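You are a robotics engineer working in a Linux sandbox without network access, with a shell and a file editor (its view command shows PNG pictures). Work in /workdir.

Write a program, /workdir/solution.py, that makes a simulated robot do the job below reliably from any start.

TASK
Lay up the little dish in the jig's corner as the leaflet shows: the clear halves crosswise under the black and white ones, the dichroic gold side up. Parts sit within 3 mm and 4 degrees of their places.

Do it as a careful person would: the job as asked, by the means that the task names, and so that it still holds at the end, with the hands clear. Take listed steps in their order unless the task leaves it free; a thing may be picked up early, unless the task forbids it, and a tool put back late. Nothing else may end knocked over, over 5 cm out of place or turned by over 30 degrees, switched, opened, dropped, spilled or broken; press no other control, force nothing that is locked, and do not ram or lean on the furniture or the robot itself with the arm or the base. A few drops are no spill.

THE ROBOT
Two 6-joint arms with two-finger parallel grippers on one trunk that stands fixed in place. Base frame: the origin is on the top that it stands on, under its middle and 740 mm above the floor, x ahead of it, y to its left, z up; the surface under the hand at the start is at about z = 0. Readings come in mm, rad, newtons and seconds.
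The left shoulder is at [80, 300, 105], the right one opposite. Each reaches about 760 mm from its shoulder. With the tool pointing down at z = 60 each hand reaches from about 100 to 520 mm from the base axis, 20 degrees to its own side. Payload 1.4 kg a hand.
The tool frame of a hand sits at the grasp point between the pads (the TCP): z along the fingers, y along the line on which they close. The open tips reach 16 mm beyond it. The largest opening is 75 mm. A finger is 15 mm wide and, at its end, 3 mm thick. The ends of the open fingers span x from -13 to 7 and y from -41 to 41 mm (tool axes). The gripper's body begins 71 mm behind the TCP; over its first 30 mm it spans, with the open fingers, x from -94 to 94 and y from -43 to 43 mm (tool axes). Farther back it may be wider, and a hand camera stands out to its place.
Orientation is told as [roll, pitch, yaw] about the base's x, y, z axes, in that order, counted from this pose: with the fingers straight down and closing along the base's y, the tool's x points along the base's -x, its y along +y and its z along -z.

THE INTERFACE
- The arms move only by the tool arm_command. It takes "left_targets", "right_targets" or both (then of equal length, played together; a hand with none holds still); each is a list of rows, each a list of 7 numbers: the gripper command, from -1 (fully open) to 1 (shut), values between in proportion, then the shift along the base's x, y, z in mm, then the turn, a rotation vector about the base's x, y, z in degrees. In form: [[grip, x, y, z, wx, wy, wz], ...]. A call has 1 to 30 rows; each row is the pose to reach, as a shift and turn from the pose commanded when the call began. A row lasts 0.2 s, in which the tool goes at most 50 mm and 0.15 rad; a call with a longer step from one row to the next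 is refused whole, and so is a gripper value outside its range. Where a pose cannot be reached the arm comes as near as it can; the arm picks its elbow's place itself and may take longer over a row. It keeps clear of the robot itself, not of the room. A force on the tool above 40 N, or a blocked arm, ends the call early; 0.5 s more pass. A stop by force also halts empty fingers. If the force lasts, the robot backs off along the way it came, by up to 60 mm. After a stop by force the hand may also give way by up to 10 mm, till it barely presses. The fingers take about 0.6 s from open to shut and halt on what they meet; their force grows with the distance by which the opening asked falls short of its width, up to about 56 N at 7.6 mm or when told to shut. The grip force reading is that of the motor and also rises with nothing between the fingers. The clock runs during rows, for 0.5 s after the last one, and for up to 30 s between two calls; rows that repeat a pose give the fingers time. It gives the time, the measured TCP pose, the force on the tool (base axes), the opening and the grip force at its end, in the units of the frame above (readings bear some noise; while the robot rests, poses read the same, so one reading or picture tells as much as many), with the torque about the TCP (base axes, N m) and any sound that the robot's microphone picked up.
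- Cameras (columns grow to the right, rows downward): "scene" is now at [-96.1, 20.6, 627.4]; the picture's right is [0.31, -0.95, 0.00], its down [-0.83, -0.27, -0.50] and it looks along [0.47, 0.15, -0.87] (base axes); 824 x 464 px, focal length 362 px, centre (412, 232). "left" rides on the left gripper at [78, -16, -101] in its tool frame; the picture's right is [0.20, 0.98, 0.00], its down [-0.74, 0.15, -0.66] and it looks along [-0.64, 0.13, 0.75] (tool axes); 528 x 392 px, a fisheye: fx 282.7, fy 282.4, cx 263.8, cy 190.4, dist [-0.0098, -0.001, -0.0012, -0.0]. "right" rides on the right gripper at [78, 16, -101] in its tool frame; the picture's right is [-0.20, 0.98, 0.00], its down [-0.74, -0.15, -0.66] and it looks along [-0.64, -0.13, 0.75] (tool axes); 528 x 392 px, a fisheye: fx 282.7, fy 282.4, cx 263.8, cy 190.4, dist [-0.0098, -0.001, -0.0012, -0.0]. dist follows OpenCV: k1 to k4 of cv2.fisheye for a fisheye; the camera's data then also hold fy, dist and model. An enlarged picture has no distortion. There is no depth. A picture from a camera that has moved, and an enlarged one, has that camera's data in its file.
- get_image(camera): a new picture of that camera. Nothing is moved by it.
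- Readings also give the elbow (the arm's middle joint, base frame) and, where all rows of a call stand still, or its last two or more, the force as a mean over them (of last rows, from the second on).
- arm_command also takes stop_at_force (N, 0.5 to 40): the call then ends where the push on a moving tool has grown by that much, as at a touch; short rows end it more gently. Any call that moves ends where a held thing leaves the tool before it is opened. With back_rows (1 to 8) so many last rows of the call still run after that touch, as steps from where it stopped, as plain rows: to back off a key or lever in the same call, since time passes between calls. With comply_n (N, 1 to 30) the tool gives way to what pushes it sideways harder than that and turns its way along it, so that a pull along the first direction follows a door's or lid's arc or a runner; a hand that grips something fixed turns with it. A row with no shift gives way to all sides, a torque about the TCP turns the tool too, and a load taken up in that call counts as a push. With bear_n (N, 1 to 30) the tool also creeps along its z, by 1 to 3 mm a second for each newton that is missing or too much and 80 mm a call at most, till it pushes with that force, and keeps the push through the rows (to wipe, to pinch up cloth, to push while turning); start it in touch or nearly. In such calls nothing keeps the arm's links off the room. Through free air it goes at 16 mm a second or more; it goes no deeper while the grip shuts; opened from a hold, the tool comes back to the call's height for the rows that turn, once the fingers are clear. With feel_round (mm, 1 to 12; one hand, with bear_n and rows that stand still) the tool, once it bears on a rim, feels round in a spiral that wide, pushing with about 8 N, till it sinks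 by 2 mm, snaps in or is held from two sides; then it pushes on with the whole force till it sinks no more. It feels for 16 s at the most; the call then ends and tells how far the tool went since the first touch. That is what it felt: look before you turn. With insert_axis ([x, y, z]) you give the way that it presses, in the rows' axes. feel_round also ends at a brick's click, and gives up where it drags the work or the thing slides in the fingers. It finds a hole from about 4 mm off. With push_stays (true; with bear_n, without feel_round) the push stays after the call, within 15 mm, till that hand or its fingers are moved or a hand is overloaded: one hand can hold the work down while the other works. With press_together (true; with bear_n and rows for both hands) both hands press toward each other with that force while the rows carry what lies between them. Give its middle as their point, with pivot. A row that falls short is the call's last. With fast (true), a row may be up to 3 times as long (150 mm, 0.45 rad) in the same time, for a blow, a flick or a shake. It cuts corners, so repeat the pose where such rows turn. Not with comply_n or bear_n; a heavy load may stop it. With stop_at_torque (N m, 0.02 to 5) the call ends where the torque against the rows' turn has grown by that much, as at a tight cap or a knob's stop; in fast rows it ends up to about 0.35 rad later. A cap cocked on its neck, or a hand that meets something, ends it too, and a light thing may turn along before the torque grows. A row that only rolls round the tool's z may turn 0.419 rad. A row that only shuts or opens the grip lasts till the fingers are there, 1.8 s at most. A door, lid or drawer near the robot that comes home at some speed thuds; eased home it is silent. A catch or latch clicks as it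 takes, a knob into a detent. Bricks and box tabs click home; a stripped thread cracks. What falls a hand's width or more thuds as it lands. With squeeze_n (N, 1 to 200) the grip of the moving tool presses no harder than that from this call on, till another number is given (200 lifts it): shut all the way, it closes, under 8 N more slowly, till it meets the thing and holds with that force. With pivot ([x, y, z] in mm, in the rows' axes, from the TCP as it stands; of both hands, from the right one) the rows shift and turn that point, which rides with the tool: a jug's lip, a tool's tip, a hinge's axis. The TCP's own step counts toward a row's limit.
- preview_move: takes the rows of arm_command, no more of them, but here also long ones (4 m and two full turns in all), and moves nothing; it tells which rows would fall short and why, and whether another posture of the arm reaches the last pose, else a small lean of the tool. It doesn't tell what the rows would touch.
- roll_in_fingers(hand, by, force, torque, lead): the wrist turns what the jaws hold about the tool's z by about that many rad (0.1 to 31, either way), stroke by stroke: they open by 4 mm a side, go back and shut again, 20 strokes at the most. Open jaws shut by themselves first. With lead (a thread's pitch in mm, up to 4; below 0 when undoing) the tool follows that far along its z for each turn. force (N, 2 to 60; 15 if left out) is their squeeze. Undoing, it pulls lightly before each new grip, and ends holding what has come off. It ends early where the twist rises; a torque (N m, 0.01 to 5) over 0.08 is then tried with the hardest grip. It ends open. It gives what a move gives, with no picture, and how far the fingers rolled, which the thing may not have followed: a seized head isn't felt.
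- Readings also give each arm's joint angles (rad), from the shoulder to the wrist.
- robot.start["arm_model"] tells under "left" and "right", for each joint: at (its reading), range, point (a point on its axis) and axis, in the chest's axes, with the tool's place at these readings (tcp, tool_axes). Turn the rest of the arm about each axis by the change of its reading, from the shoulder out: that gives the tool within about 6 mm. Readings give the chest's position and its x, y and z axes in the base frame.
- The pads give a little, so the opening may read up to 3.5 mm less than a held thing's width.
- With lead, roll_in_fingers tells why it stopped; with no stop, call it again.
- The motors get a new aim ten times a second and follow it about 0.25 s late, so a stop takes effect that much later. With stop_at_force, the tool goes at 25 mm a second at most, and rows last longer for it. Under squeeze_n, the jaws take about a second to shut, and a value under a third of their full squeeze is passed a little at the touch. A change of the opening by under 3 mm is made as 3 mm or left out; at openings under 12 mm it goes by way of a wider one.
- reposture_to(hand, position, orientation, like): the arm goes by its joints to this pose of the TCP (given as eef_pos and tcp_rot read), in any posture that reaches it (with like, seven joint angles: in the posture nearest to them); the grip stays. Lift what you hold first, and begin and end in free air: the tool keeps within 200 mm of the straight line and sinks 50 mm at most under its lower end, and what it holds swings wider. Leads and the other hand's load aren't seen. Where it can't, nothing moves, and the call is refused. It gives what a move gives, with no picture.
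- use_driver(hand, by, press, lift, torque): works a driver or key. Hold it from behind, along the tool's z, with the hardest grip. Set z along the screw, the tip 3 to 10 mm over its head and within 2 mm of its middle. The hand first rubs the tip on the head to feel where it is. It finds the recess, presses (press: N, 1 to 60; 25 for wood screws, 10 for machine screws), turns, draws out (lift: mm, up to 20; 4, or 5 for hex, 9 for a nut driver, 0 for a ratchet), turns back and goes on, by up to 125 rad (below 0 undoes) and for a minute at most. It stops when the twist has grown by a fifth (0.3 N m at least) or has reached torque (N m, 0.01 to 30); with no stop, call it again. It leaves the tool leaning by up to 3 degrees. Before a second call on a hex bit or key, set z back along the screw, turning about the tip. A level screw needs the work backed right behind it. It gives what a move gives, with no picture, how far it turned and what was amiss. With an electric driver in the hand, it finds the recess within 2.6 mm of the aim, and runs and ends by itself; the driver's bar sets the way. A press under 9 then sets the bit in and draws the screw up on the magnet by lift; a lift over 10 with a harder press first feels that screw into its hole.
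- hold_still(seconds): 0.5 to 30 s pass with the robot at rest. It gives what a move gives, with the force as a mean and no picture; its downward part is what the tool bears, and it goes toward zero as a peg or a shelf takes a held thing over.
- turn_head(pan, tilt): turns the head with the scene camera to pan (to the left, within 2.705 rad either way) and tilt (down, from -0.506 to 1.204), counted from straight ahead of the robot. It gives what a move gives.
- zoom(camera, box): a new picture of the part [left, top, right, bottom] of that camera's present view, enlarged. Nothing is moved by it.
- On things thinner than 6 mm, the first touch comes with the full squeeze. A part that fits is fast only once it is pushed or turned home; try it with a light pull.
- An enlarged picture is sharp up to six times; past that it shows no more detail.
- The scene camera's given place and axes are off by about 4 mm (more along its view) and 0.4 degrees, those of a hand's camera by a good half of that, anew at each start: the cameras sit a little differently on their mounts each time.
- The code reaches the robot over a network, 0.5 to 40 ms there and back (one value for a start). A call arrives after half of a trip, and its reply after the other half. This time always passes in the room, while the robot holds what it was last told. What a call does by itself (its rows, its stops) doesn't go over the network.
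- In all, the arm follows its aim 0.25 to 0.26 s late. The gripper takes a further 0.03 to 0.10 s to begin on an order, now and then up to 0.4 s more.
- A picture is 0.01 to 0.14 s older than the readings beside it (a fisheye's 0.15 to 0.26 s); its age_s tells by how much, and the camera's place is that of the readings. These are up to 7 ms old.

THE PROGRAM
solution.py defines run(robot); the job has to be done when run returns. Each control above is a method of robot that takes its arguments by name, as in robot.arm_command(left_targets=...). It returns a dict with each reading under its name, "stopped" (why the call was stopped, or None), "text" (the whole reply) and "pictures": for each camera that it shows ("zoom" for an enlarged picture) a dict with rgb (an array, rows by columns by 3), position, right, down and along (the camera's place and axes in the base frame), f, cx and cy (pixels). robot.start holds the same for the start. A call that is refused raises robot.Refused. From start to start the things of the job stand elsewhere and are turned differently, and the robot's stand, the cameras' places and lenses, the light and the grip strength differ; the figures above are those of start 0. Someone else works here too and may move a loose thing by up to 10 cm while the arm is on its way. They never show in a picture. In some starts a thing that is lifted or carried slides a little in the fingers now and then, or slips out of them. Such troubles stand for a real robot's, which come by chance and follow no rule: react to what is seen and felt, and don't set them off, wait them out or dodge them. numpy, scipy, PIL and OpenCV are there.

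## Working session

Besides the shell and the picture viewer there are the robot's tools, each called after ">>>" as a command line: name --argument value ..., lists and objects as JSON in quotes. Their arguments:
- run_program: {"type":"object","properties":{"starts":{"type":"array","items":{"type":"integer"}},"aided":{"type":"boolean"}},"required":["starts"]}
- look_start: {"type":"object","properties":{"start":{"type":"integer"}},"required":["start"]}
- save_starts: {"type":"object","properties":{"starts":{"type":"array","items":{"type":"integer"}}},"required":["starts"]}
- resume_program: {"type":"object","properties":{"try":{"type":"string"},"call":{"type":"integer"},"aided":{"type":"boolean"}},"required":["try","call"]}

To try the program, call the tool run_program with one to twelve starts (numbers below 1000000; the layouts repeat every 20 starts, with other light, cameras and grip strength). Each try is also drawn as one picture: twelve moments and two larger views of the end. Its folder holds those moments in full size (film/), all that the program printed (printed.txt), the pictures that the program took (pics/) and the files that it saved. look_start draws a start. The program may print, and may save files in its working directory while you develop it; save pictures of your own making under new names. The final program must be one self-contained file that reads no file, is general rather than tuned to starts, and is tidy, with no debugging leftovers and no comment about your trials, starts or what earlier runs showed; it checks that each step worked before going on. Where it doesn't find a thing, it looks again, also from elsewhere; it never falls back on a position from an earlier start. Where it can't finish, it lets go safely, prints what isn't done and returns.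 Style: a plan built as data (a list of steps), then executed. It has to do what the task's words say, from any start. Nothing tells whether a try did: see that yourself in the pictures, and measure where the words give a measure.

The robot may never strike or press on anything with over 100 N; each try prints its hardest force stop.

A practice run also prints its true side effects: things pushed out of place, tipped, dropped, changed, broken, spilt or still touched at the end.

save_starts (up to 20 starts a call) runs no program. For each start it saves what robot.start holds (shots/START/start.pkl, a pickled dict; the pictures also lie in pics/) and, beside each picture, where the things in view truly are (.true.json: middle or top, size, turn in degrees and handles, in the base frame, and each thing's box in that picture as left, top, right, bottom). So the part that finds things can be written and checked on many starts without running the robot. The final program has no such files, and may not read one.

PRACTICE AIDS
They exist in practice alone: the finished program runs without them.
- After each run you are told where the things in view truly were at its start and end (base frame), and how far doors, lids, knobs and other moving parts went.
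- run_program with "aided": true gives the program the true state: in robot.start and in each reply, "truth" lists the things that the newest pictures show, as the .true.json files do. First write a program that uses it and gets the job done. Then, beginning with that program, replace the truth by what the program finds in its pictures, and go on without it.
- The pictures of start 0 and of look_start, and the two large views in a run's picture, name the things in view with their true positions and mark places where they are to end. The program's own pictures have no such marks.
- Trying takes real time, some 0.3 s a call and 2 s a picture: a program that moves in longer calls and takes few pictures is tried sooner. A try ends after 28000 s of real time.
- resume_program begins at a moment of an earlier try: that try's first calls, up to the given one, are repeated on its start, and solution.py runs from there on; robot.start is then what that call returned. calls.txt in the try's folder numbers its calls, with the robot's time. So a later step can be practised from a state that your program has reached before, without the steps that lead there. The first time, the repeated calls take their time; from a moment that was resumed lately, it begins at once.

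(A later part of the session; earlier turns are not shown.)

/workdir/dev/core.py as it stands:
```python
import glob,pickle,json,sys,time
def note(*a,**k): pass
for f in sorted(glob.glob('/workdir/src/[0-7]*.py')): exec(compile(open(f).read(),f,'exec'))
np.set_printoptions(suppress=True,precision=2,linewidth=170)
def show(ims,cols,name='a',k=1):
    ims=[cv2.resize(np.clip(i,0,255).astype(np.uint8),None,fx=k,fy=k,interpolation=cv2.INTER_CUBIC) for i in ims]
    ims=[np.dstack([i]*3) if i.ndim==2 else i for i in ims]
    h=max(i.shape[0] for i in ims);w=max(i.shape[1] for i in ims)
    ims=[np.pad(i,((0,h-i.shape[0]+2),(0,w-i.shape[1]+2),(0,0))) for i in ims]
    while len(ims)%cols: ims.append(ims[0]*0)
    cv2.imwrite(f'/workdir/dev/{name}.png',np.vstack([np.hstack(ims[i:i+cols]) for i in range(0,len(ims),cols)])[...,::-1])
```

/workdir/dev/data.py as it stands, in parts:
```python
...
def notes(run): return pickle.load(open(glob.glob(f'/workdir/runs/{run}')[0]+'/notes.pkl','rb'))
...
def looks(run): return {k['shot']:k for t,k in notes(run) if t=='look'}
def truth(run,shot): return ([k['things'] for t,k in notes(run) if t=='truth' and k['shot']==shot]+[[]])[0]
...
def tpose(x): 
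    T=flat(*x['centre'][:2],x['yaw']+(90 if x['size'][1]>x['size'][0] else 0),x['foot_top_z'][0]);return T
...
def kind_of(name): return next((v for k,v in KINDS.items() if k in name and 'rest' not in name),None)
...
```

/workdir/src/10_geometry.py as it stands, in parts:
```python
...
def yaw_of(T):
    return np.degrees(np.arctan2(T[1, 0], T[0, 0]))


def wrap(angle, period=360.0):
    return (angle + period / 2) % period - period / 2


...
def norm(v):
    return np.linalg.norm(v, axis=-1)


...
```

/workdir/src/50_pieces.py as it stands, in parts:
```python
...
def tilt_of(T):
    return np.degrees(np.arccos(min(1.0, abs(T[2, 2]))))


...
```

View /workdir/start0/pics/000_scene.png

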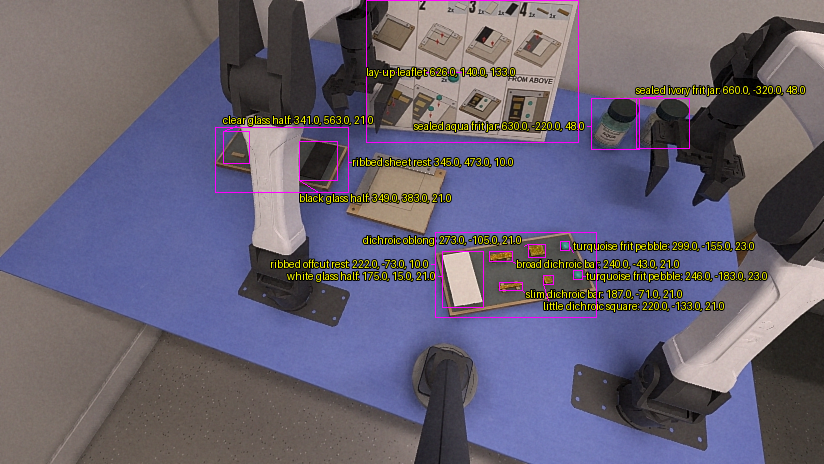

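```bash
cd /workdir && cat dev/hook.py dev/res.py dev/slips.py dev/n.py dev/tl.py; ls runs/018_start110 | head -20; cp -r src src_bak_018
```

```text
import pickle, time, traceback
NOTES=[];LINES=[];PICS=[0];QUIET={'move','look','truth','hidden'};SHOTS=[0]
np.set_printoptions(suppress=True,precision=1,linewidth=200)
def note(tag,**k):
    if 'reply' in k: k['reply']={a:b for a,b in k['reply'].items() if a not in('pictures','text','arm_model')}
    k['call']=PICS[0];k['shot']=SHOTS[0];NOTES.append((tag,k))
    if tag not in QUIET or k.get('stopped'):
        LINES.append(' '.join(map(str,(PICS[0],tag,*[f"{a}={b:.2f}" if isinstance(b,(float,np.floating)) else f"{a}={b}" for a,b in k.items() if a not in('shot','call','reply','cover') and not(isinstance(b,np.ndarray) and b.ndim>1)]))))
class Counting:
    def __init__(s,r): s.r=r;s.start=r.start;s.Refused=r.Refused;s.truth=[]
    def __getattr__(s,n):
        f=getattr(s.r,n)
        def g(**k):
            out=f(**k);PICS[0]+=1;SHOTS[0]+=n in('get_image','zoom')
            if out.get('truth'): s.truth=out['truth'];NOTES.append(('truth',dict(call=PICS[0],shot=SHOTS[0],things=out['truth'])))
            return out
        return g
_run=run
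def run(robot):
    try: _run(Counting(robot))
    except Exception: print(traceback.format_exc()[-500:])
    pickle.dump(NOTES,open('notes.pkl','wb'))
    open('notes.txt','w').write('\n'.join(LINES)+'\n')
"""summary of a batch: python3 dev/res.py 012"""
import glob,sys,pickle,os,numpy as np
from collections import Counter
for d in sorted(glob.glob(f'/workdir/runs/{sys.argv[1]}_*')):
    if not os.path.exists(d+'/notes.pkl'): print(d,'no notes',os.listdir(d));continue
    N=pickle.load(open(d+'/notes.pkl','rb'));c=Counter(t for t,k in N)
    print(os.path.basename(d),'calls',N[-1][1]['call'],'pics',N[-1][1]['shot'],'grips',c['gripped'],'pushes',c['pushed'],'|',*[f"{k['call']}:{k['why']};" for t,k in N if t=='TROUBLE'])
"""grips that were lost: python3 dev/slips.py glob"""
exec(open('/workdir/dev/data.py').read())
np.set_printoptions(precision=1);ok=[]
for d in sorted(glob.glob(f'/workdir/runs/{sys.argv[1]}')):
    run=os.path.basename(d)
    if not os.path.exists(d+'/notes.pkl'): continue
    N=notes(run);g=None
    for i,(t,k) in enumerate(N):
        if t=='truth': tr=k
        if t=='look': lk=k
        if t=='gripped':
            if g: print(run,g['call'],g['name'],'MISSED op',g['opening'],'tips %.1f'%g['tips'],g['off'])
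            g=k;glk=lk
        if t=='released' and g: ok.append(g['tips']);g=None
        if t=='TROUBLE' and g:
            kd=kind_of(g['name']);later=[q for tt,q in N[i:i+60] if tt=='truth'];c=[x for x in (later[min(3,len(later)-1)] if later else tr)['things'] if kind_of(x['name']) is kd]
            mv=[q for tt,q in N if tt=='move' and g['call']<q['call']<=k['call']]
            print(run,g['call'],g['name'],k['why'][-22:],'op',g['opening'],'tips %.1f'%g['tips'],'moves',len(mv),mv[-1]['last'][1:4] if mv else '',[(*[int(v) for v in x['centre']],x['tilt']) for x in c]);g=None
print(len(ok),np.percentile(ok,[5,25,50,75,95]))
"""python3 dev/n.py run from to [tags...] : compact notes"""
import pickle,sys,glob,numpy as np
np.set_printoptions(suppress=True,precision=1,linewidth=200)
N=pickle.load(open(glob.glob(f'/workdir/runs/{sys.argv[1]}')[0]+'/notes.pkl','rb'));a,b=int(sys.argv[2]),int(sys.argv[3]);tags=sys.argv[4:]
skip={x[1:] for x in tags if x[0]=='-'}|{'move','truth','look','fixture','jig_view','mount'};tags=[x for x in tags if x[0]!='-']
for t,k in N:
    if a<=k['call']<=b and (t in tags if tags else t not in skip):
        f=lambda v:f'{v:.2f}' if isinstance(v,(float,np.floating)) else ' '.join(str(v).split())
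        print(f"{k['call']}/{k['shot']}",t,*[f(v) if x in('name','why') else f'{x}={f(v)}' for x,v in k.items() if x not in('shot','call','reply','cover') and not(isinstance(v,np.ndarray) and v.ndim>1)])
"""truth timeline: prints a thing whenever it changes while not being carried"""
import pickle,sys,numpy as np
N=pickle.load(open(f'/workdir/runs/{sys.argv[1]}/notes.pkl','rb'));a,b=int(sys.argv[2]),int(sys.argv[3]);key=sys.argv[4]
last=None;tips=None
for i,(t,k) in enumerate(N):
    if not a<=k['call']<=b: continue
    if t=='truth':
        cur=[(*[int(v) for v in x['centre']],int(x['yaw']),x['tilt']) for x in k['things'] if key in x['name']]
        lk=[kk for tt,kk in N[i:i+4] if tt=='look' and kk['call']==k['call']]
        if cur!=last: print(k['call'],k['shot'],cur,'tips',lk[-1]['tips'][:3,3].round(1) if lk else '',lk[-1]['opening'] if lk else '')
        last=cur
    elif t in('grip','down','pushed','job'): print(k['call'],t)
calls.txt
film
film.png
notes.pkl
notes.txt
pics
printed.txt
solution.py
```

```bash
cd /workdir && cat dev/data.py; python3 dev/slips.py '01[5-8]_*' 2>&1 | cut -c1-220; python3 dev/res.py 018 | cut -c1-400
```

```text
exec(open('/workdir/dev/core.py').read())
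import os,functools
@functools.lru_cache(None)
def notes(run): return pickle.load(open(glob.glob(f'/workdir/runs/{run}')[0]+'/notes.pkl','rb'))
@functools.lru_cache(None)
def files(run): return sorted([f for f in glob.glob(f'/workdir/runs/{run}/pics/*.png') if not os.path.basename(f).startswith('000')],key=lambda f:int(os.path.basename(f).split('_')[0]))
def picture(run,shot):
    f=files(run)[shot-1];d=json.load(open(f[:-4]+'.json'));d['rgb']=cv2.imread(f)[...,::-1].copy();return d
def looks(run): return {k['shot']:k for t,k in notes(run) if t=='look'}
def truth(run,shot): return ([k['things'] for t,k in notes(run) if t=='truth' and k['shot']==shot]+[[]])[0]
def handview(run,shot):
    k=looks(run)[shot];v=View(picture(run,shot));v.pose=k['tips']@k['mount'];v.k=k
    parts=[PALM]+[finger(k['opening'],side,sec) for side in(-1,1) for sec in(FINGER[:2],FINGER[1:])]
    return v.without(v.covered([carry(k['tips'],p) for p in parts],4))
def label(im,t):
    im=np.clip(im*(170/np.percentile(im,85)),0,255).astype(np.uint8).copy();cv2.putText(im,str(t),(5,20),0,.6,(255,255,0),2);return im
def tpose(x): 
    T=flat(*x['centre'][:2],x['yaw']+(90 if x['size'][1]>x['size'][0] else 0),x['foot_top_z'][0]);return T
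def true_frame(run,F,kind):
    """maps the true base frame to mine, by way of a fixture"""
    if kind=='jig':
        J=F;x0=min((390,340),key=lambda v:abs(v-J[0,3]));y0=round(J[1,3]/50)*50
        return J@inverse(flat(x0,y0,-90))
    rs=[x for t,k in notes(run) if t=='truth' for x in k['things'] if 'rest' in x['name'] and norm(np.array(x['centre'][:2])-F[:2,3])<30]
    return pose(position=(*(F[:2,3]-rs[0]['centre'][:2]),0)) if rs else np.eye(4)
def reg(run,shot,J,kind='jig'):
    fx=Fixture(kind,JIG_BOXES,J,JIG_MARKS) if kind=='jig' else Fixture(kind,REST_BOXES,J)
    v=View(picture(run,shot));x,c,n,sh=fx.match(v,lambda y:inverse(J)@moved(v.pose,y),spread([4]*3,[.4]*3),(8,4,3,3),1.6);v.pose=moved(v.pose,x);return v
KINDS={'clear':CLEAR,'black':BLACK,'white':WHITE,'broad':BROAD,'slim':SLIM,'oblong':OBLONG,'square':SQUARE,'pebble':PEBBLE}
def kind_of(name): return next((v for k,v in KINDS.items() if k in name and 'rest' not in name),None)
def fixtures(run):
    F=[]
    for t,k in notes(run):
        if t=='fixture' and k['count']>80 and k['share']>.2:
            if k['name']=='jig': F.append(Fixture('jig',JIG_BOXES,flat(*k['at'],k['yaw'])@flat(-58.95,58.95),JIG_MARKS))
            else: F.append(Fixture('rest',REST_BOXES,flat(*k['at'],k['yaw'])))
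    out=[]
    for f in F:
        if all(norm(f.centre-g.centre)>100 for g in out): out.append(f)
    return out[:3]
def err(T,U,kind):
    return np.r_[T[:3,3]-U[:3,3],0 if kind.is_round else wrap(yaw_of(T)-yaw_of(U),kind.period),tilt_of(T)]
@functools.lru_cache(None)
def world(run):
    F=fixtures(run);things=[x for t,k in notes(run) if t=='truth' for x in k['things']]
    for f in F[1:]:
        G=true_frame(run,f.pose,'rest');seen={}
        for x in things:
            kd=kind_of(x['name'])
            if kd and x['foot_top_z'][0]==19 and x['tilt']==0 and f.distance(np.array(x['centre']))<0:
                same=seen.setdefault(kd,[])
                if len(same)<(2 if kd in(CLEAR,PEBBLE) else 1) and all(norm(T[:2,3]-(G@tpose(x))[:2,3])>40 for T in same): same.append(G@tpose(x))
        f.ribs=[(inverse(f.pose)@w,s) for kd,Ts in seen.items() for T in Ts for w,s in kd.ribs_under(T)]
    return F
def blank_of(run):
    k=[k for t,k in notes(run) if t=='first' and k['name']=='jig']
    return reg(run,k[0]['shot'] if k else 4,world(run)[0].pose)
def truth_pose(x,G):
    kd=kind_of(x['name']);T=G@tpose(x);T[2,3]=sum(x['foot_top_z'])/2-kd.size[2]/2;return T
def anyview(run,shot):
    if shot in looks(run): return handview(run,shot)
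    v=View(picture(run,shot));jv=[k for t,k in notes(run) if t=='jig_view' and k['shot']==shot]
    if jv: v.pose=jv[0]['pose']
    return v
def enhanced(v,T,half=(85,60),g=.5):
    im,seen=v.top_view(np.log(v.rgb[...,0]+6),T,half,g);return (np.clip(128+(blur(im,.7)-blur(im,10))*900,0,255)*(.5+.5*seen))[::-1]
015_start23 28 clear half ped out of the fingers op 49.2 tips -0.8 moves 2 [  37.1 -313.7   -0.8] [(299, 592, 21, 0), (338, 322, 16, 3)]
016_start47 216 black half g is under the fingers op 49.5 tips 0.1 moves 10 [ 0.9  0.4 10.6] [(331, -183, 17, 0)]
016_start47 403 white half e white half has moved op 0.0 tips 3.0 moves 3 [ 3.1 -2.   5.2] [(339, -240, 17, 0)]
016_start47 506 broad bar MISSED op 15.9 tips -1.0 [-0.2  0.   0.9]
016_start47 515 broad bar MISSED op 15.6 tips 0.7 [-0.6 -0.2 -0.8]
016_start47 561 broad bar ped out of the fingers op 11.1 tips 1.5 moves 1 [-0.3 -0.1 28.9] [(375, -178, 20, 0)]
016_start47 588 broad bar ped out of the fingers op 11.1 tips 1.8 moves 1 [ 0.6  0.2 29.3] [(374, -178, 20, 0)]
016_start47 626 broad bar MISSED op 0.3 tips 2.3 [ 0.5 -0.5 -1. ]
016_start47 789 square MISSED op 13.2 tips 3.1 [-0.4  0.8 -1.8]
017_start46 318 oblong MISSED op 0.0 tips 1.2 [ 0.2 -0.1 -1.3]
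017_start47 456 broad bar ped out of the fingers op 11.1 tips 0.9 moves 1 [-0.  0. 29.] [(325, -524, 21, 0)]
017_start47 549 oblong ped out of the fingers op 20.4 tips 1.5 moves 1 [-0.3  0.4 27.8] [(305, -591, 21, 0)]
018_start104 29 clear half ped out of the fingers op 49.4 tips -1.8 moves 2 [  89.  -291.6   -1.9] [(286, 474, 21, 0), (339, 164, 19, 0)]
018_start104 111 clear half ped out of the fingers op 49.3 tips -3.0 moves 2 [  21.3 -377.    -2.4] [(297, 245, 17, 17), (365, 100, 14, 0)]
018_start108 248 broad bar g is under the fingers op 10.9 tips 0.4 moves 14 [0.1 0.1 3.6] [(377, 77, 20, 0)]
018_start108 356 square ped out of the fingers op 13.3 tips -2.8 moves 10 [0.8 0.8 4.3] [(324, 76, 20, 0)]
018_start108 428 pebble MISSED op 0.0 tips 5.0 [-0.3 -2.  -5.8]
018_start109 140 black half ped out of the fingers op 49.3 tips -0.7 moves 1 [ 0.  -0.  30.4] [(338, 243, 21, 0)]
018_start110 232 white half ped out of the fingers op 49.1 tips -0.0 moves 1 [-0.   0.  30.1] [(231, 3, 21, 0)]
018_start110 256 white half MISSED op 14.8 tips 0.4 [-0.9  1.5 -1.2]
018_start110 435 pebble ble isn't where it was op 0.0 tips 4.1 moves 3 [-0.6  0.6 -0.5] [(177, -219, 20, 90), (116, -176, 23, 0)]
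018_start110 553 pebble the pebble has moved op 7.8 tips 0.0 moves 3 [ 2.5 -2.   3.8] [(216, 16, 16, 180), (365, 174, 22, 0)]
018_start113 242 broad bar ped out of the fingers op 11.0 tips -0.3 moves 1 [-0.2  0.2 29.1] [(349, -452, 21, 0)]
018_start114 85 clear half ped out of the fingers op 49.4 tips -1.4 moves 2 [ -59.9 -341.8   -2.9] [(272, 121, 19, 0), (315, 50, 14, 0)]
018_start114 223 white half ped out of the fingers op 49.0 tips -1.9 moves 2 [ 90.  202.6  -3.1] [(234, -104, 2, 0)]
018_start114 390 white half MISSED op 0.0 tips 0.0 [ 0.1  1.6 -2.8]
018_start119 224 white half MISSED op 0.0 tips 0.6 [ 0.2  0.6 -1.4]
182 [-3.3 -2.3 -1.5 -0.4  0.9]
018_start101 calls 505 pics 152 grips 11 pushes 10 |
018_start103 calls 149 pics 96 grips 0 pushes 0 | 21:the clear half isn't where it was; 32:the clear half isn't where it was; 42:the clear half isn't where it was; 53:the clear half isn't where it was; 64:the clear half isn't where it was; 74:the clear half isn't where it was; 85:the clear half isn't where it was; 96:the clear half isn't where it was; 107:the clear half isn't where it was; 118:the
018_start104 calls 487 pics 156 grips 12 pushes 8 | 31:the clear half slipped out of the fingers; 113:the clear half slipped out of the fingers;
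018_start108 calls 459 pics 140 grips 11 pushes 8 | 267:something is under the fingers; 370:the square slipped out of the fingers;
018_start109 calls 526 pics 166 grips 12 pushes 10 | 141:the black half slipped out of the fingers;
018_start110 calls 635 pics 251 grips 15 pushes 10 | 233:the white half slipped out of the fingers; 439:the pebble isn't where it was; 557:the pebble has moved; 566:there is no way to take the pebble; 573:there is no way to take the pebble; 580:there is no way to take the pebble; 587:there is no way to take the pebble; 594:there is no way to take the pebble; 601:there is no way to take the pebble;
018_start111 calls 443 pics 139 grips 12 pushes 8 |
018_start113 calls 483 pics 158 grips 12 pushes 8 | 243:the broad bar slipped out of the fingers; 332:the square isn't where it was;
018_start114 calls 634 pics 216 grips 13 pushes 8 | 87:the clear half slipped out of the fingers; 225:the white half slipped out of the fingers; 247:something is under the fingers; 267:something is under the fingers; 287:something is under the fingers; 306:something is under the fingers; 326:something is under the fingers; 364:something is under the fingers;
018_start116 calls 421 pics 131 grips 10 pushes 10 |
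018_start119 calls 487 pics 150 grips 12 pushes 10 |
018_start37 calls 595 pics 226 grips 10 pushes 8 | 412:something is under the fingers; 429:something is under the fingers; 446:something is under the fingers; 463:something is under the fingers; 482:something is under the fingers; 501:something is under the fingers; 519:something is under the fingers; 536:something is under the fingers; 553:something is under the fingers; 570:something is under th
```

```bash
cd /workdir && cat dev/t34.py dev/heldz.py; cat dev/core.py | head -20; python3 dev/t34.py 2>&1 | tail -40 | cut -c1-200
```

```text
"""error of the refitted hand height at picks from the rests: python3 dev/t34.py glob [patch]"""
exec(open('/workdir/dev/data.py').read())
if len(sys.argv)>2: exec(open(sys.argv[2]).read())
R=[]
for d in sorted(glob.glob(f'/workdir/runs/{sys.argv[1]}')):
    run=os.path.basename(d);N=notes(run);L=[]
    for i,(t,k) in enumerate(N):
        if t=='look': lk=k;L.append(k)
        if t=='truth': tr=k
        if t=='gripped': pl=lk
        if t=='move' and k['last'][0]==1: tr1=tr;lk1=lk
        if t=='released' and k['at'][2]<27 and pl['name']=='rest' and lk1['name']=='jig':
            kd=kind_of(k['name']);c=[x for x in tr1['things'] if kind_of(x['name']) is kd]
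            if not c: continue
            x=min(c,key=lambda x:norm(np.array(x['centre'][:2])-lk1['tips'][:2,3]));z=sum(x['foot_top_z'])/2-kd.size[2]/2
            v=handview(run,pl['shot']);q=v.k;f=Fixture('rest',REST_BOXES,q['fixture']);bare=v.without(v.covered(q['cover'],5))
            x,c,n,sh=f.match(bare,lambda y:inverse(f.pose)@moved(q['tips'],y)@q['mount'],LOST,(20,12,6,4,3,3))
            R.append((z-k['at'][2],z-k['at'][2]+x[2],sh))
R=np.array(R);print(len(R),'logged %.2f +- %.2f, refit %.2f +- %.2f'%(R[:,0].mean(),R[:,0].std(),R[:,1].mean(),R[:,1].std()),np.percentile(R[:,1],[0,5,25,50,75,95,100]))
"""true minus assumed height of the piece in the fingers, with the doubt at the pick"""
exec(open('/workdir/dev/data.py').read())
np.set_printoptions(precision=1)
for d in sorted(glob.glob(f'/workdir/runs/{sys.argv[1]}')):
    run=os.path.basename(d);N=notes(run);out=[]
    for i,(t,k) in enumerate(N):
        if t=='look': lk=k
        if t=='truth': tr=k
        if t=='gripped': pl=lk
        if t=='move' and k['last'][0]==1: tr1=tr;lk1=lk
        if t=='released' and k['at'][2]<27 and pl['name']=='rest':
            kd=kind_of(k['name']);c=[x for x in tr1['things'] if kind_of(x['name']) is kd]
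            if not c: continue
            x=min(c,key=lambda x:norm(np.array(x['centre'][:2])-lk1['tips'][:2,3]));z=sum(x['foot_top_z'])/2-kd.size[2]/2
            T=inverse(pl['fixture'])@pl['tips']
            print(run,k['name'][:6].ljust(6),pl['shot'],'dz %.1f'%(z-k['at'][2]),'sd',pl['sd'],'n',pl['count'],'in rest',T[:2,3].round(),round(yaw_of(T)))
import glob,pickle,json,sys,time
def note(*a,**k): pass
for f in sorted(glob.glob('/workdir/src/[0-7]*.py')): exec(compile(open(f).read(),f,'exec'))
np.set_printoptions(suppress=True,precision=2,linewidth=170)
def show(ims,cols,name='a',k=1):
    ims=[cv2.resize(np.clip(i,0,255).astype(np.uint8),None,fx=k,fy=k,interpolation=cv2.INTER_CUBIC) for i in ims]
    ims=[np.dstack([i]*3) if i.ndim==2 else i for i in ims]
    h=max(i.shape[0] for i in ims);w=max(i.shape[1] for i in ims)
    ims=[np.pad(i,((0,h-i.shape[0]+2),(0,w-i.shape[1]+2),(0,0))) for i in ims]
    while len(ims)%cols: ims.append(ims[0]*0)
    cv2.imwrite(f'/workdir/dev/{name}.png',np.vstack([np.hstack(ims[i:i+cols]) for i in range(0,len(ims),cols)])[...,::-1])
Traceback (most recent call last):
  File "/workdir/dev/t34.py", line 5, in <module>
    for d in sorted(glob.glob(f'/workdir/runs/{sys.argv[1]}')):
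                                               ~~~~~~~~^^^
IndexError: list index out of range
```

```bash
cd /workdir && cat > dev/t37.py <<'EOF'
"""height error (true minus assumed piece height at release) by run and arm"""
exec(open('/workdir/dev/data.py').read())
from collections import defaultdict
G=defaultdict(list)
for d in sorted(glob.glob(f'/workdir/runs/{sys.argv[1]}')):
    run=os.path.basename(d);N=notes(run);mounts={}
    for i,(t,k) in enumerate(N):
        if t=='mount' and k['share']>.6: mounts[k['side']]=k['shift']
        if t=='look': lk=k
        if t=='truth': tr=k
        if t=='gripped': pl=lk;g=k
        if t=='move' and k['last'][0]==1: tr1=tr;lk1=lk
        if t=='released' and k['at'][2]<27 and pl['name']=='rest' and lk1['name']=='jig':
            kd=kind_of(k['name']);c=[x for x in tr1['things'] if kind_of(x['name']) is kd]
            if not c: continue
            x=min(c,key=lambda x:norm(np.array(x['centre'][:2])-lk1['tips'][:2,3]));z=sum(x['foot_top_z'])/2-kd.size[2]/2
            G[run,pl['side'],str(mounts.get(pl['side']))].append(f"{k['name'][:2]}{z-k['at'][2]:+.1f}")
for k,v in G.items(): print(*k,*v)
EOF
python3 dev/t37.py '01[78]_*'
```

```text
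017_start37 left [ 2.92  1.02 -2.6 ] cl-0.0
017_start40 left [ 1.65 -1.23  0.08] cl+1.3 cl+2.0 bl+2.4 wh+0.8 br+0.9 sl-0.6 ob+0.1 sq+1.8 pe+4.3 pe+0.1
017_start46 left [-2.73  0.6   3.62] cl+1.0 cl+1.3 bl+1.8
017_start46 right [2.33 0.59 2.22] wh+1.7 br+1.6 sl-0.1 ob-2.3 sq-1.5 pe-0.1 pe+1.7
017_start47 right [-1.77  0.22  0.22] cl+0.9 cl+1.7 bl-0.5 wh+2.4 br+0.0 sl+1.0 ob-0.6 sq+0.6 pe+3.6 pe-0.2
018_start101 left [-1.21  0.86  3.14] cl+0.9 cl+1.7 bl-0.1
018_start101 right None wh-1.9
018_start101 right [-3.14 -0.71  4.74] br-1.1 sl-0.1 ob-0.5 sq+0.1 pe+0.8 pe-1.8
018_start104 left [-0.38 -1.07 -1.9 ] cl-1.0 bl-0.9 wh-0.6 br+1.3 sl-0.9 ob+0.4
018_start104 right None sq-1.6
018_start104 right [-1.34  2.1   0.64] pe+0.5 pe-2.2
018_start108 left [-0.42 -1.    0.52] cl+0.1 cl-0.1 bl-0.0
018_start108 right [-3.44  0.58  0.21] wh-1.4 sl+0.5 ob+1.5 sq-7.0 pe+1.2 pe-3.2
018_start109 left [ 0.26  0.43 -0.56] cl+0.9 cl-1.3 bl-0.4
018_start109 right None wh-3.5
018_start109 right [-3.35  0.62  5.45] br-1.7 sl-0.4 ob+0.7 sq+1.4 pe+1.5 pe-2.7
018_start110 left [-1.83  2.37  4.35] cl+1.1 cl+1.5 bl-0.9 wh+0.6 br+0.5 sl-0.7 ob-0.3 sq+2.1 pe+2.3
018_start111 left [-1.38 -0.21  0.9 ] cl+1.0 cl+1.6 bl-1.0 wh-0.3 br+2.0 sl-0.4 ob+0.9 sq+1.6 pe+2.1 pe+0.9
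018_start113 right [-2.69  0.15  2.25] cl+0.8 cl-1.3 bl+0.2 wh-1.7 br-1.5 sl+0.5 ob-1.8 sq+7.8 pe+0.8 pe+1.5
018_start114 left [-1.66 -0.58  0.92] cl+0.6 bl-1.4
018_start114 right [-5.25 -1.17  1.73] br-1.7 sl+0.4 ob-0.4 sq+1.1 pe+0.5 pe-1.1
018_start116 right [-2.27  2.13  1.52] cl+1.4 cl+0.6 bl-0.3 wh-1.6 br+0.1 sl-0.9 ob-0.2 sq-0.4 pe+0.0 pe+0.5
018_start119 left [-2.13 -1.44  1.65] cl+1.2 cl-1.2 bl-1.0 wh-3.6 br+0.4 sl+1.3 ob-0.0 sq-0.9 pe+0.5
018_start119 right [-0.1  -3.74 -3.6 ] pe-0.6
018_start37 left [ 2.93  1.02 -2.62] cl+0.2 cl-0.1 bl-0.9 wh-0.3 br+0.3 sl+1.5 ob+0.7
018_start37 right [-0.63  0.22  1.74] sq-0.4
```

```bash
cd /workdir && python3 dev/n.py 018_start113 318 365 -steer | cut -c1-200; python3 dev/n.py 018_start113 0 20 search | cut -c1-200; python3 dev/tl.py 018_start113 0 370 square;  for r in 101 104 109; do python3 dev/n.py 018_start$r 0 600 mount; done
```

```text
320/104 load oblong pro=0.31 contra=0.04 d=[-1.1 -0.1 0. 0. 0.2 -0.1]
322/105 load oblong pro=0.32 contra=0.01 d=[-0.6 -0. 0. 0. 0.2 -0. ]
325/106 released oblong at=[ 25.4 -41.1 22.3] tips=18.74
326/106 hidden side=left share=[0. 0. 0.]
326/106 hidden side=right share=[ 0. 37.5 0. ]
329/107 confirm slim bar pro=1.00 contra=0.00 d=[-0. -0. -0. 0. -0. -0.]
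329/107 confirm oblong pro=1.00 contra=0.00 d=[ 0.5 -1.6 -0. 0. 0. -0.3]
329/107 confirm broad bar pro=1.00 contra=0.00 d=[-0. -0. -0. -0. 0. 0.1]
329/107 confirm white half pro=0.98 contra=0.02 d=[-0. 0.2 -0. 0. 0. 0.2]
329/107 confirm black half pro=1.00 contra=0.00 d=[ 0. 0. -0. 0. -0. 0.]
329/107 state errors=[('cle', 0.0, 0.0, 0.0), ('cle', 0.0, 0.0, 0.0), ('bla', 0.0, 0.1, -0.2), ('whi', 0.2, 0.0, 0.1), ('bro', 0.6, 0.5, -0.6), ('sli', -0.0, 0.1, -0.3), ('obl', 1.6, -0.8, -0.3)]
329/107 grasp square side=right shift=0 angle=0 gap=8.00 lean=0 foot=0.50 at=[ 358.9 -516.2 19. ] to=[ 319.6 -176.6 18. ]
332/108 confirm square pro=0.00 contra=1.00 d=[ 0.1 -0.8 0. 0. 0. 1.2]
332/108 TROUBLE the square isn't where it was
338/112 hidden side=left share=[0. 0. 0.]
338/112 hidden side=right share=[91.8 99.7 42. ]
340/113 search square radius=85 pro=0.13 contra=0.03 at=[ 388.5 -558. 12. ] yaw=32.69 tilt=0.00
340/113 hidden side=left share=[0. 0. 0.]
340/113 hidden side=right share=[ 99.8 100. 70.6]
341/114 search square radius=125 pro=0.11 contra=0.04 at=[ 388.7 -559.4 12. ] yaw=30.01 tilt=0.00
341/114 hidden side=left share=[0. 0. 0.]
341/114 hidden side=right share=[45.8 90.1 18.4]
342/115 search square radius=125 pro=0.00 contra=1.00 at=[ 354.2 -513. 19. ] yaw=1.37 tilt=0.00
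342/115 hidden side=left share=[0. 0. 0.]
342/115 hidden side=right share=[ 97.2 100. 22.5]
343/116 search square radius=125 pro=0.13 contra=0.04 at=[ 388.7 -560.1 12. ] yaw=29.66 tilt=0.00
343/116 hidden side=left share=[0. 0. 0.]
343/116 hidden side=right share=[ 38.3 100. 0.2]
344/117 search square radius=125 pro=0.00 contra=1.00 at=[ 587. -500.9 0. ] yaw=-15.39 tilt=0.00
347/118 search square radius=105 pro=1.00 contra=0.00 at=[ 297.9 -534.7 12. ] yaw=10.27 tilt=0.00
347/118 hidden side=left share=[0. 0. 0.]
347/118 hidden side=right share=[ 0. 42.4 0. ]
349/119 confirm slim bar pro=1.00 contra=0.00 d=[ 0. -0. -0. 0. 0. 0.]
349/119 confirm oblong pro=1.00 contra=0.00 d=[ 0.1 -0. -0. 0. 0. -0.2]
349/119 confirm broad bar pro=1.00 contra=0.00 d=[-0.1 0.1 -0. -0. 0. 0.2]
349/119 confirm white half pro=0.97 contra=0.03 d=[ 0. 0.1 -0. 0. -0. -0.1]
349/119 confirm black half pro=1.00 contra=0.00 d=[-0. -0. -0. -0. 0. -0.1]
349/119 state errors=[('cle', 0.0, 0.0, 0.0), ('cle', 0.0, 0.0, 0.0), ('bla', 0.0, 0.1, -0.3), ('whi', 0.1, 0.0, -0.0), ('bro', 0.6, 0.5, -0.4), ('sli', 0.0, 0.1, -0.3), ('obl', 1.6, -0.9, -0.5)]
349/119 grasp square side=right shift=0 angle=0 gap=8.00 lean=0 foot=0.50 at=[ 297.9 -534.7 12. ] to=[ 319.6 -176.6 18. ]
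352/120 confirm square pro=1.00 contra=0.00 d=[ 2.1 1. 0. -0. -0. 0.5]
355/121 confirm square pro=1.00 contra=0.00 d=[ 0.9 0.1 0. -0. -0. 1.1]
357/122 confirm square pro=1.00 contra=0.00 d=[ 0.6 0.3 0. 0. -0. 0.2]
9/6 search black half radius=85 pro=0.00 contra=1.00 at=[ 357.1 -548.4 19. ] yaw=-79.84 tilt=0.00
9/6 search white half radius=85 pro=0.34 contra=0.64 at=[ 412.2 -502.1 -0. ] yaw=-80.05 tilt=0.00
9/6 search broad bar radius=85 pro=1.00 contra=0.00 at=[ 344.8 -453.6 19. ] yaw=-80.38 tilt=0.02
9/6 search slim bar radius=85 pro=0.26 contra=0.08 at=[ 365.9 -529.1 19. ] yaw=-76.98 tilt=0.00
9/6 search oblong radius=85 pro=0.31 contra=0.00 at=[ 356.5 -523.1 19. ] yaw=-81.15 tilt=0.00
9/6 search square radius=85 pro=0.48 contra=0.02 at=[ 358.9 -516.2 19. ] yaw=3.44 tilt=0.00
9/6 search pebble radius=85 pro=0.00 contra=1.00 at=[ 370.6 -530.1 19. ] yaw=-0.00 tilt=0.00
9/6 search pebble radius=85 pro=0.00 contra=1.00 at=[ 370.6 -530.1 19. ] yaw=-0.00 tilt=0.00
10/7 search black half radius=85 pro=0.00 contra=1.00 at=[ 288.9 -459. 19. ] yaw=10.29 tilt=0.00
10/7 search white half radius=85 pro=0.97 contra=0.01 at=[ 300.7 -378.1 19. ] yaw=9.97 tilt=0.11
10/7 search slim bar radius=85 pro=0.00 contra=1.00 at=[ 243.2 -402.7 11.8] yaw=-79.12 tilt=0.00
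10/7 search oblong radius=85 pro=0.00 contra=1.00 at=[ 238.7 -402.1 7.4] yaw=-80.00 tilt=37.94
10/7 search clear half radius=85 pro=0.12 contra=0.00 at=[ 291. -375.6 22. ] yaw=10.23 tilt=0.00
10/7 search clear half radius=85 pro=0.12 contra=0.00 at=[ 291. -375.6 22. ] yaw=10.23 tilt=0.00
12/8 search black half radius=85 pro=0.79 contra=0.21 at=[175.7 -88.7 19. ] yaw=-13.20 tilt=0.00
12/8 search clear half radius=85 pro=0.80 contra=0.00 at=[199.3 -1.6 19. ] yaw=-12.84 tilt=0.03
12/8 search clear half radius=85 pro=0.30 contra=0.00 at=[180.3 -89.8 19. ] yaw=-13.41 tilt=0.00
13/9 search clear half radius=85 pro=0.79 contra=0.00 at=[220.7 86. 19. ] yaw=-13.34 tilt=0.02
16/10 search black half radius=85 pro=0.50 contra=0.50 at=[ 357. -544. 21.2] yaw=-79.26 tilt=1.93
16/10 search slim bar radius=85 pro=0.32 contra=0.00 at=[ 286.7 -464.4 19. ] yaw=-83.93 tilt=0.00
16/10 search oblong radius=85 pro=0.64 contra=0.00 at=[ 355.5 -522.2 22. ] yaw=-80.47 tilt=0.00
16/10 search pebble radius=85 pro=1.00 contra=0.00 at=[ 366.7 -578.5 19. ] yaw=0.00 tilt=0.00
16/10 search pebble radius=85 pro=1.00 contra=0.00 at=[ 307.5 -588.8 19. ] yaw=-0.00 tilt=0.00
19/11 search black half radius=85 pro=0.50 contra=0.45 at=[ 338.5 -448.4 22. ] yaw=-80.31 tilt=0.01
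19/11 search slim bar radius=85 pro=1.00 contra=0.00 at=[ 285.4 -463.6 19. ] yaw=-80.45 tilt=0.00
1 0 [] tips  
9 6 [(300, -531, 21, -80, 0)] tips  
12 8 [] tips  
16 10 [(300, -531, 21, -80, 0)] tips [ 330.4 -532.9   88.5] 75.0
22 12 [] tips [190.5 -67.3  87.1] 75.0
27 14 [(300, -531, 21, -80, 0)] tips [200.1  -3.9  71.1] 75.0
37 17 [] tips [ 354.3 -202.    51.8] 49.5
60 pushed
65 26 [(300, -531, 21, -80, 0)] tips [ 364.4 -268.    50.7] 38.5
71 pushed
90 33 [] tips [ 301.6 -202.4   47.8] 49.5
112 pushed
117 42 [(300, -531, 21, -80, 0)] tips [ 312.4 -266.1   50.7] 34.8
123 pushed
132 46 [] tips [181.7 -97.6  63.2] 75.0
142 49 [(300, -531, 21, -80, 0)] tips [ 334.7 -175.2   50.7] 49.5
161 pushed
166 57 [] tips [ 267.9 -179.5   47.6] 38.8
172 pushed
180 61 [(300, -531, 21, -80, 0)] tips [ 302.2 -373.5   67.7] 75.0
210 pushed
216 72 [] tips [ 266.  -230.4   44.6] 33.0
222 pushed
230 76 [(300, -531, 21, -80, 0)] tips [ 349.8 -449.3   69. ] 74.5
233 77 [] tips [ 344.6 -454.4   31.5] 28.0
253 84 [(300, -531, 21, -80, 0)] tips  
255 85 [] tips  
258 86 [(300, -531, 21, -80, 0)] tips [ 347.9 -451.2   69.3] 75.0
261 87 [] tips [ 348.1 -455.5   34.9] 27.0
283 93 [(300, -531, 21, -80, 0)] tips [ 288.7 -457.    67.7] 75.0
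293 96 [] tips [ 301.5 -184.9   50.1] 5.5
310 101 [(300, -531, 21, -80, 0)] tips [ 363.  -514.8   74.6] 74.5
320 104 [] tips [ 346.2 -183.6   48.9] 20.2
332 108 [(300, -531, 21, -80, 0)] tips [ 364.8 -509.3   70.5] 75.0
368 125 [(300, -531, 21, -77, 0)] tips  
370 125 [(300, -531, 51, -77, 0)] tips  
15/11 mount side=left shift=[-1.2 0.9 3.1] share=0.62
267/85 mount side=right shift=[-3. -0.6 4.4] share=0.52
320/99 mount side=right shift=[-3.1 -0.7 4.7] share=0.80
16/10 mount side=left shift=[-0.4 -1.1 -1.9] share=0.94
383/124 mount side=right shift=[-0.8 2. -0.4] share=0.47
423/136 mount side=right shift=[-1.3 2.1 0.6] share=0.84
17/11 mount side=left shift=[ 0.3 0.4 -0.6] share=0.70
202/71 mount side=right shift=[-3.3 0.6 5.6] share=0.53
297/99 mount side=right shift=[-3.4 0.6 5.5] share=0.86
```

```bash
cd /workdir && cat dev/t19.py | head -40; cat > dev/t38.py <<'EOF'
exec(open('/workdir/dev/data.py').read())
L=pickle.load(open('/workdir/dev/layouts.pkl','rb'))
print(type(L));k=list(L)[0] if isinstance(L,dict) else 0;print(L[k])
EOF
python3 dev/t38.py | cut -c1-1500
```

```text
exec(open('/workdir/dev/core.py').read())
D=pickle.load(open('/workdir/dev/layouts.pkl','rb'))
LOG=[]
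def note(tag,**k): LOG.append((tag,k))
class R:
    def __init__(s,n): s.start=pickle.load(open(f'/workdir/shots/{n}/start.pkl','rb'))
def fake(n):
    job=Job(R(n),make_plan());b=job.bench;j,sh,off=D[n]
    b.fixtures=[Fixture('jig',JIG_BOXES,flat(min((390,340),key=lambda v:abs(v-j[0]-59)),round((j[1]+59)/50)*50,-90),JIG_MARKS)]+[Fixture('rest',REST_BOXES,flat(*x['centre'][:2],x['yaw'])) for x in(sh,off)]
    at=[(1,0,0,90),(1,-90,0,90),(1,90,0,90),(2,-100,0,90),(2,-18,30,0),(2,-18,-30,0),(2,52,30,0),(2,52,-30,0),(2,108,30,0),(2,108,-30,0)]
    for s,(i,*a) in zip(job.plan,at): s.piece.pose=b.fixtures[i].pose@flat(*a,19)
    for r in b.fixtures[1:]: r.ribs=[(inverse(r.pose)@w,z) for p in b.pieces if r.distance(p.pose[:3,3])<0 for w,z in p.kind.ribs_under(p.pose)]
    return job
if __name__=='__main__':
  for n in range(20):
    job=fake(n);w=job.worker;out=[];t0=time.time()
    for s in job.plan:
        g=w.plan_carry(s.piece,s.piece.pose,job.landing(s));k=LOG[-1][1] if g else None
        o=(g.arm.side[0].upper()+''.join(f'{a[0]}{k[a]:g}' for a in('shift','angle','lean') if k[a])+('g' if k['gap']<8 else '')) if g else '--'
        if not g:
            job.bench.spots_on_table=lambda k:np.zeros((0,3));t1=time.time();g=w.plan_aside(s.piece,job.landing(s))
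            o+=(f'[{g.arm.side[0]}{carry(inverse(job.bench.fixtures[2].pose),g.target[:3,3])[:2].round()}{LOG[-1][1]["side"][0]}l{LOG[-1][1]["lean"]}]' if g else 'NONE')+f'{time.time()-t1:.0f}s'
        s.piece.pose=job.landing(s)
        if s.kind.is_half:
            for ax in(0,1):
                p=w.plan_push(s.piece,job.bench.jig.pose[:3,:3]@OUTWARD[ax]);o+=('x' if p is None else p[0].side[0]+(f'{tilt_of(p[1]):.0f}' if tilt_of(p[1])>1 else ''))
        s.piece.pose=job.bench.jig.pose@PLAY@flat(*s.place);out.append(o)
    print(n,job.bench.jig.pose[:2,3],*out,f'{time.time()-t0:.0f}s')
<class 'dict'>
(array([328.  , 190.  , -90.  , 177.07]), {'name': 'ribbed sheet rest', 'centre': [345.0, 473.0, 10.0], 'size': [270.0, 124.0, 19.0], 'yaw': -87.0, 'tilt': 0, 'foot_top_z': [0.0, 19.0], 'box': [215, 127, 348, 192]}, {'name': 'ribbed offcut rest', 'centre': [222.0, -73.0, 10.0], 'size': [270.0, 124.0, 19.0], 'yaw': -62.0, 'tilt': 0, 'foot_top_z': [0.0, 19.0], 'box': [435, 232, 596, 317]})
```

```bash
cd /workdir && cat > dev/t39.py <<'EOF'
"""evidence of right and wrong finds"""
exec(open('/workdir/dev/data.py').read())
from collections import defaultdict
R=defaultdict(list)
for d in sorted(glob.glob(f'/workdir/runs/{sys.argv[1]}')):
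    run=os.path.basename(d);N=notes(run);L=looks(run);seen=set()
    for t,k in N:
        if t=='search' and k['pro']>.3 and k['contra']<.6*k['pro'] and 'pose' in k:
            kd=kind_of(k['name']);c=[x for x in truth(run,k['shot']) if kind_of(x['name']) is kd]
            T=k['pose'];mid=T[:3,3]+T[:3,2]*kd.size[2]/2
            ok=any(norm(np.array(x['centre'][:2])-mid[:2])<12 and abs(x['centre'][2]-mid[2])<3.5 and (kd.is_round or abs(wrap(yaw_of(T)-yaw_of(tpose(x)),kd.period))<6) for x in c)
            key=(k['name'],ok,*np.round(mid/6).tolist(),round(k['pro'],1))
            if key in seen: continue
            seen.add(key);R[kd.stuff,ok].append((k['pro']-2*k['contra'],k['pro'],k['contra'],run[-3:],k['shot'],'h' if k['shot'] in L else 'H',round(T[2,3]),round(tilt_of(T))))
for (s,ok),v in sorted(R.items()):
    v.sort(reverse=not ok);print(s,ok,len(v),*[f'{a:.2f}({b:.2f},{c:.2f} {r}:{sh}{h} z{z} t{tl})' for a,b,c,r,sh,h,z,tl in v[:14]]);print()
EOF
python3 dev/t39.py '01[5-8]_*'
```

```text
black False 4 1.00(1.00,0.00 t37:71H z19 t0) 1.00(1.00,0.00 t37:7H z19 t0) 1.00(1.00,0.00 t37:7H z19 t0) 0.90(0.91,0.00 111:7H z19 t0)

black True 50 -0.10(0.63,0.37 t46:79h z19 t0) -0.08(0.64,0.36 t47:117h z19 t0) -0.07(0.64,0.36 t47:96h z19 t0) -0.06(0.65,0.35 t40:54h z19 t0) -0.06(0.65,0.35 t21:65h z19 t0) -0.05(0.65,0.35 t23:53h z19 t0) -0.04(0.65,0.35 t23:60h z19 t0) -0.02(0.66,0.34 t47:124h z19 t0) 0.00(0.67,0.33 t46:58h z19 t0) 0.14(0.71,0.29 t37:66h z19 t0) 0.18(0.73,0.27 t40:115h z19 t0) 0.21(0.74,0.26 t21:114h z19 t0) 0.23(0.74,0.26 t21:58h z19 t0) 0.29(0.76,0.24 t23:67h z19 t0)

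clear False 36 0.93(0.93,0.00 111:10h z19 t0) 0.69(0.82,0.06 t47:50h z19 t0) 0.64(0.64,0.00 111:10h z19 t0) 0.55(0.68,0.06 t37:91H z0 t0) 0.49(0.50,0.00 103:17H z22 t0) 0.45(0.63,0.09 t37:98H z0 t0) 0.34(0.66,0.16 t47:58h z19 t0) 0.33(0.33,0.00 119:9H z22 t0) 0.32(0.67,0.17 t37:112H z0 t0) 0.32(0.58,0.13 t37:70H z0 t0) 0.32(0.44,0.06 103:88H z22 t0) 0.30(0.30,0.00 113:8H z19 t0) 0.30(0.37,0.03 110:6H z19 t0) 0.28(0.35,0.04 t37:6H z19 t0)

clear True 59 -0.08(0.48,0.28 t37:49h z17 t12) 0.14(0.48,0.17 t37:6H z19 t0) 0.20(0.45,0.12 t40:6H z19 t0) 0.23(0.45,0.11 t40:6H z19 t0) 0.27(0.50,0.11 t40:6H z19 t0) 0.36(0.62,0.13 108:6H z19 t0) 0.37(0.47,0.05 t37:6H z19 t0) 0.44(0.53,0.04 t37:6H z19 t0) 0.45(0.55,0.05 119:6H z19 t0) 0.47(0.47,0.00 109:6H z19 t0) 0.47(0.64,0.08 t21:28h z19 t0) 0.52(0.52,0.00 t47:101H z12 t0) 0.53(0.53,0.00 t47:93H z12 t0) 0.59(0.59,0.00 104:46H z16 t19)

gold False 8 1.00(1.00,0.00 113:118h z12 t0) 0.87(0.96,0.04 t47:243h z12 t0) 0.44(0.48,0.02 113:6H z19 t0) 0.38(0.38,0.00 116:7H z19 t0) 0.35(0.78,0.22 t47:6H z19 t0) 0.35(0.78,0.22 t47:6H z19 t0) 0.29(0.76,0.24 t47:6H z19 t0) 0.17(0.72,0.28 t47:7H z19 t0)

gold True 114 0.03(0.68,0.32 t47:163H z19 t0) 0.31(0.31,0.00 113:6H z19 t0) 0.32(0.32,0.00 113:10h z19 t0) 0.55(0.55,0.00 116:10h z19 t0) 0.60(0.60,0.00 t47:10h z22 t6) 0.64(0.64,0.00 113:10h z22 t0) 0.96(0.99,0.01 t46:7H z19 t0) 0.97(0.99,0.01 t21:7H z19 t0) 0.97(0.99,0.01 t21:7H z19 t0) 0.98(0.99,0.01 t46:7H z19 t0) 0.98(0.99,0.01 116:11h z19 t0) 0.99(1.00,0.00 t47:10h z19 t0) 0.99(1.00,0.00 109:7H z19 t0) 0.99(1.00,0.00 114:7H z19 t0)

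turquoise False 1 0.12(0.71,0.29 110:169h z12 t0)

turquoise True 56 0.37(0.79,0.21 110:143H z12 t0) 0.75(0.75,0.00 110:175h z12 t0) 1.00(1.00,0.00 101:7H z19 t0) 1.00(1.00,0.00 101:7H z19 t0) 1.00(1.00,0.00 103:8H z19 t0) 1.00(1.00,0.00 103:8H z19 t0) 1.00(1.00,0.00 104:8H z19 t0) 1.00(1.00,0.00 104:8H z19 t0) 1.00(1.00,0.00 108:7H z19 t0) 1.00(1.00,0.00 108:7H z19 t0) 1.00(1.00,0.00 109:7H z19 t0) 1.00(1.00,0.00 109:7H z19 t0) 1.00(1.00,0.00 110:8H z19 t0) 1.00(1.00,0.00 110:8H z19 t0)

white False 1 -0.06(0.35,0.21 111:6H z19 t0)

white True 39 0.53(0.84,0.16 t47:130h z15 t0) 0.56(0.73,0.09 t47:132h z15 t0) 0.60(0.87,0.13 t47:129h z15 t0) 0.62(0.62,0.00 116:7H z19 t0) 0.71(0.90,0.10 t47:7H z19 t0) 0.72(0.91,0.09 116:131H z15 t0) 0.73(0.91,0.09 113:158H z15 t0) 0.76(0.92,0.08 t47:7H z19 t0) 0.77(0.92,0.08 t47:7H z19 t0) 0.77(0.79,0.01 114:146h z0 t0) 0.79(0.93,0.07 t40:60h z19 t0) 0.80(0.93,0.07 t23:9H z19 t0) 0.80(0.93,0.07 t37:9H z19 t0) 0.80(0.93,0.07 t40:9H z19 t0)
```

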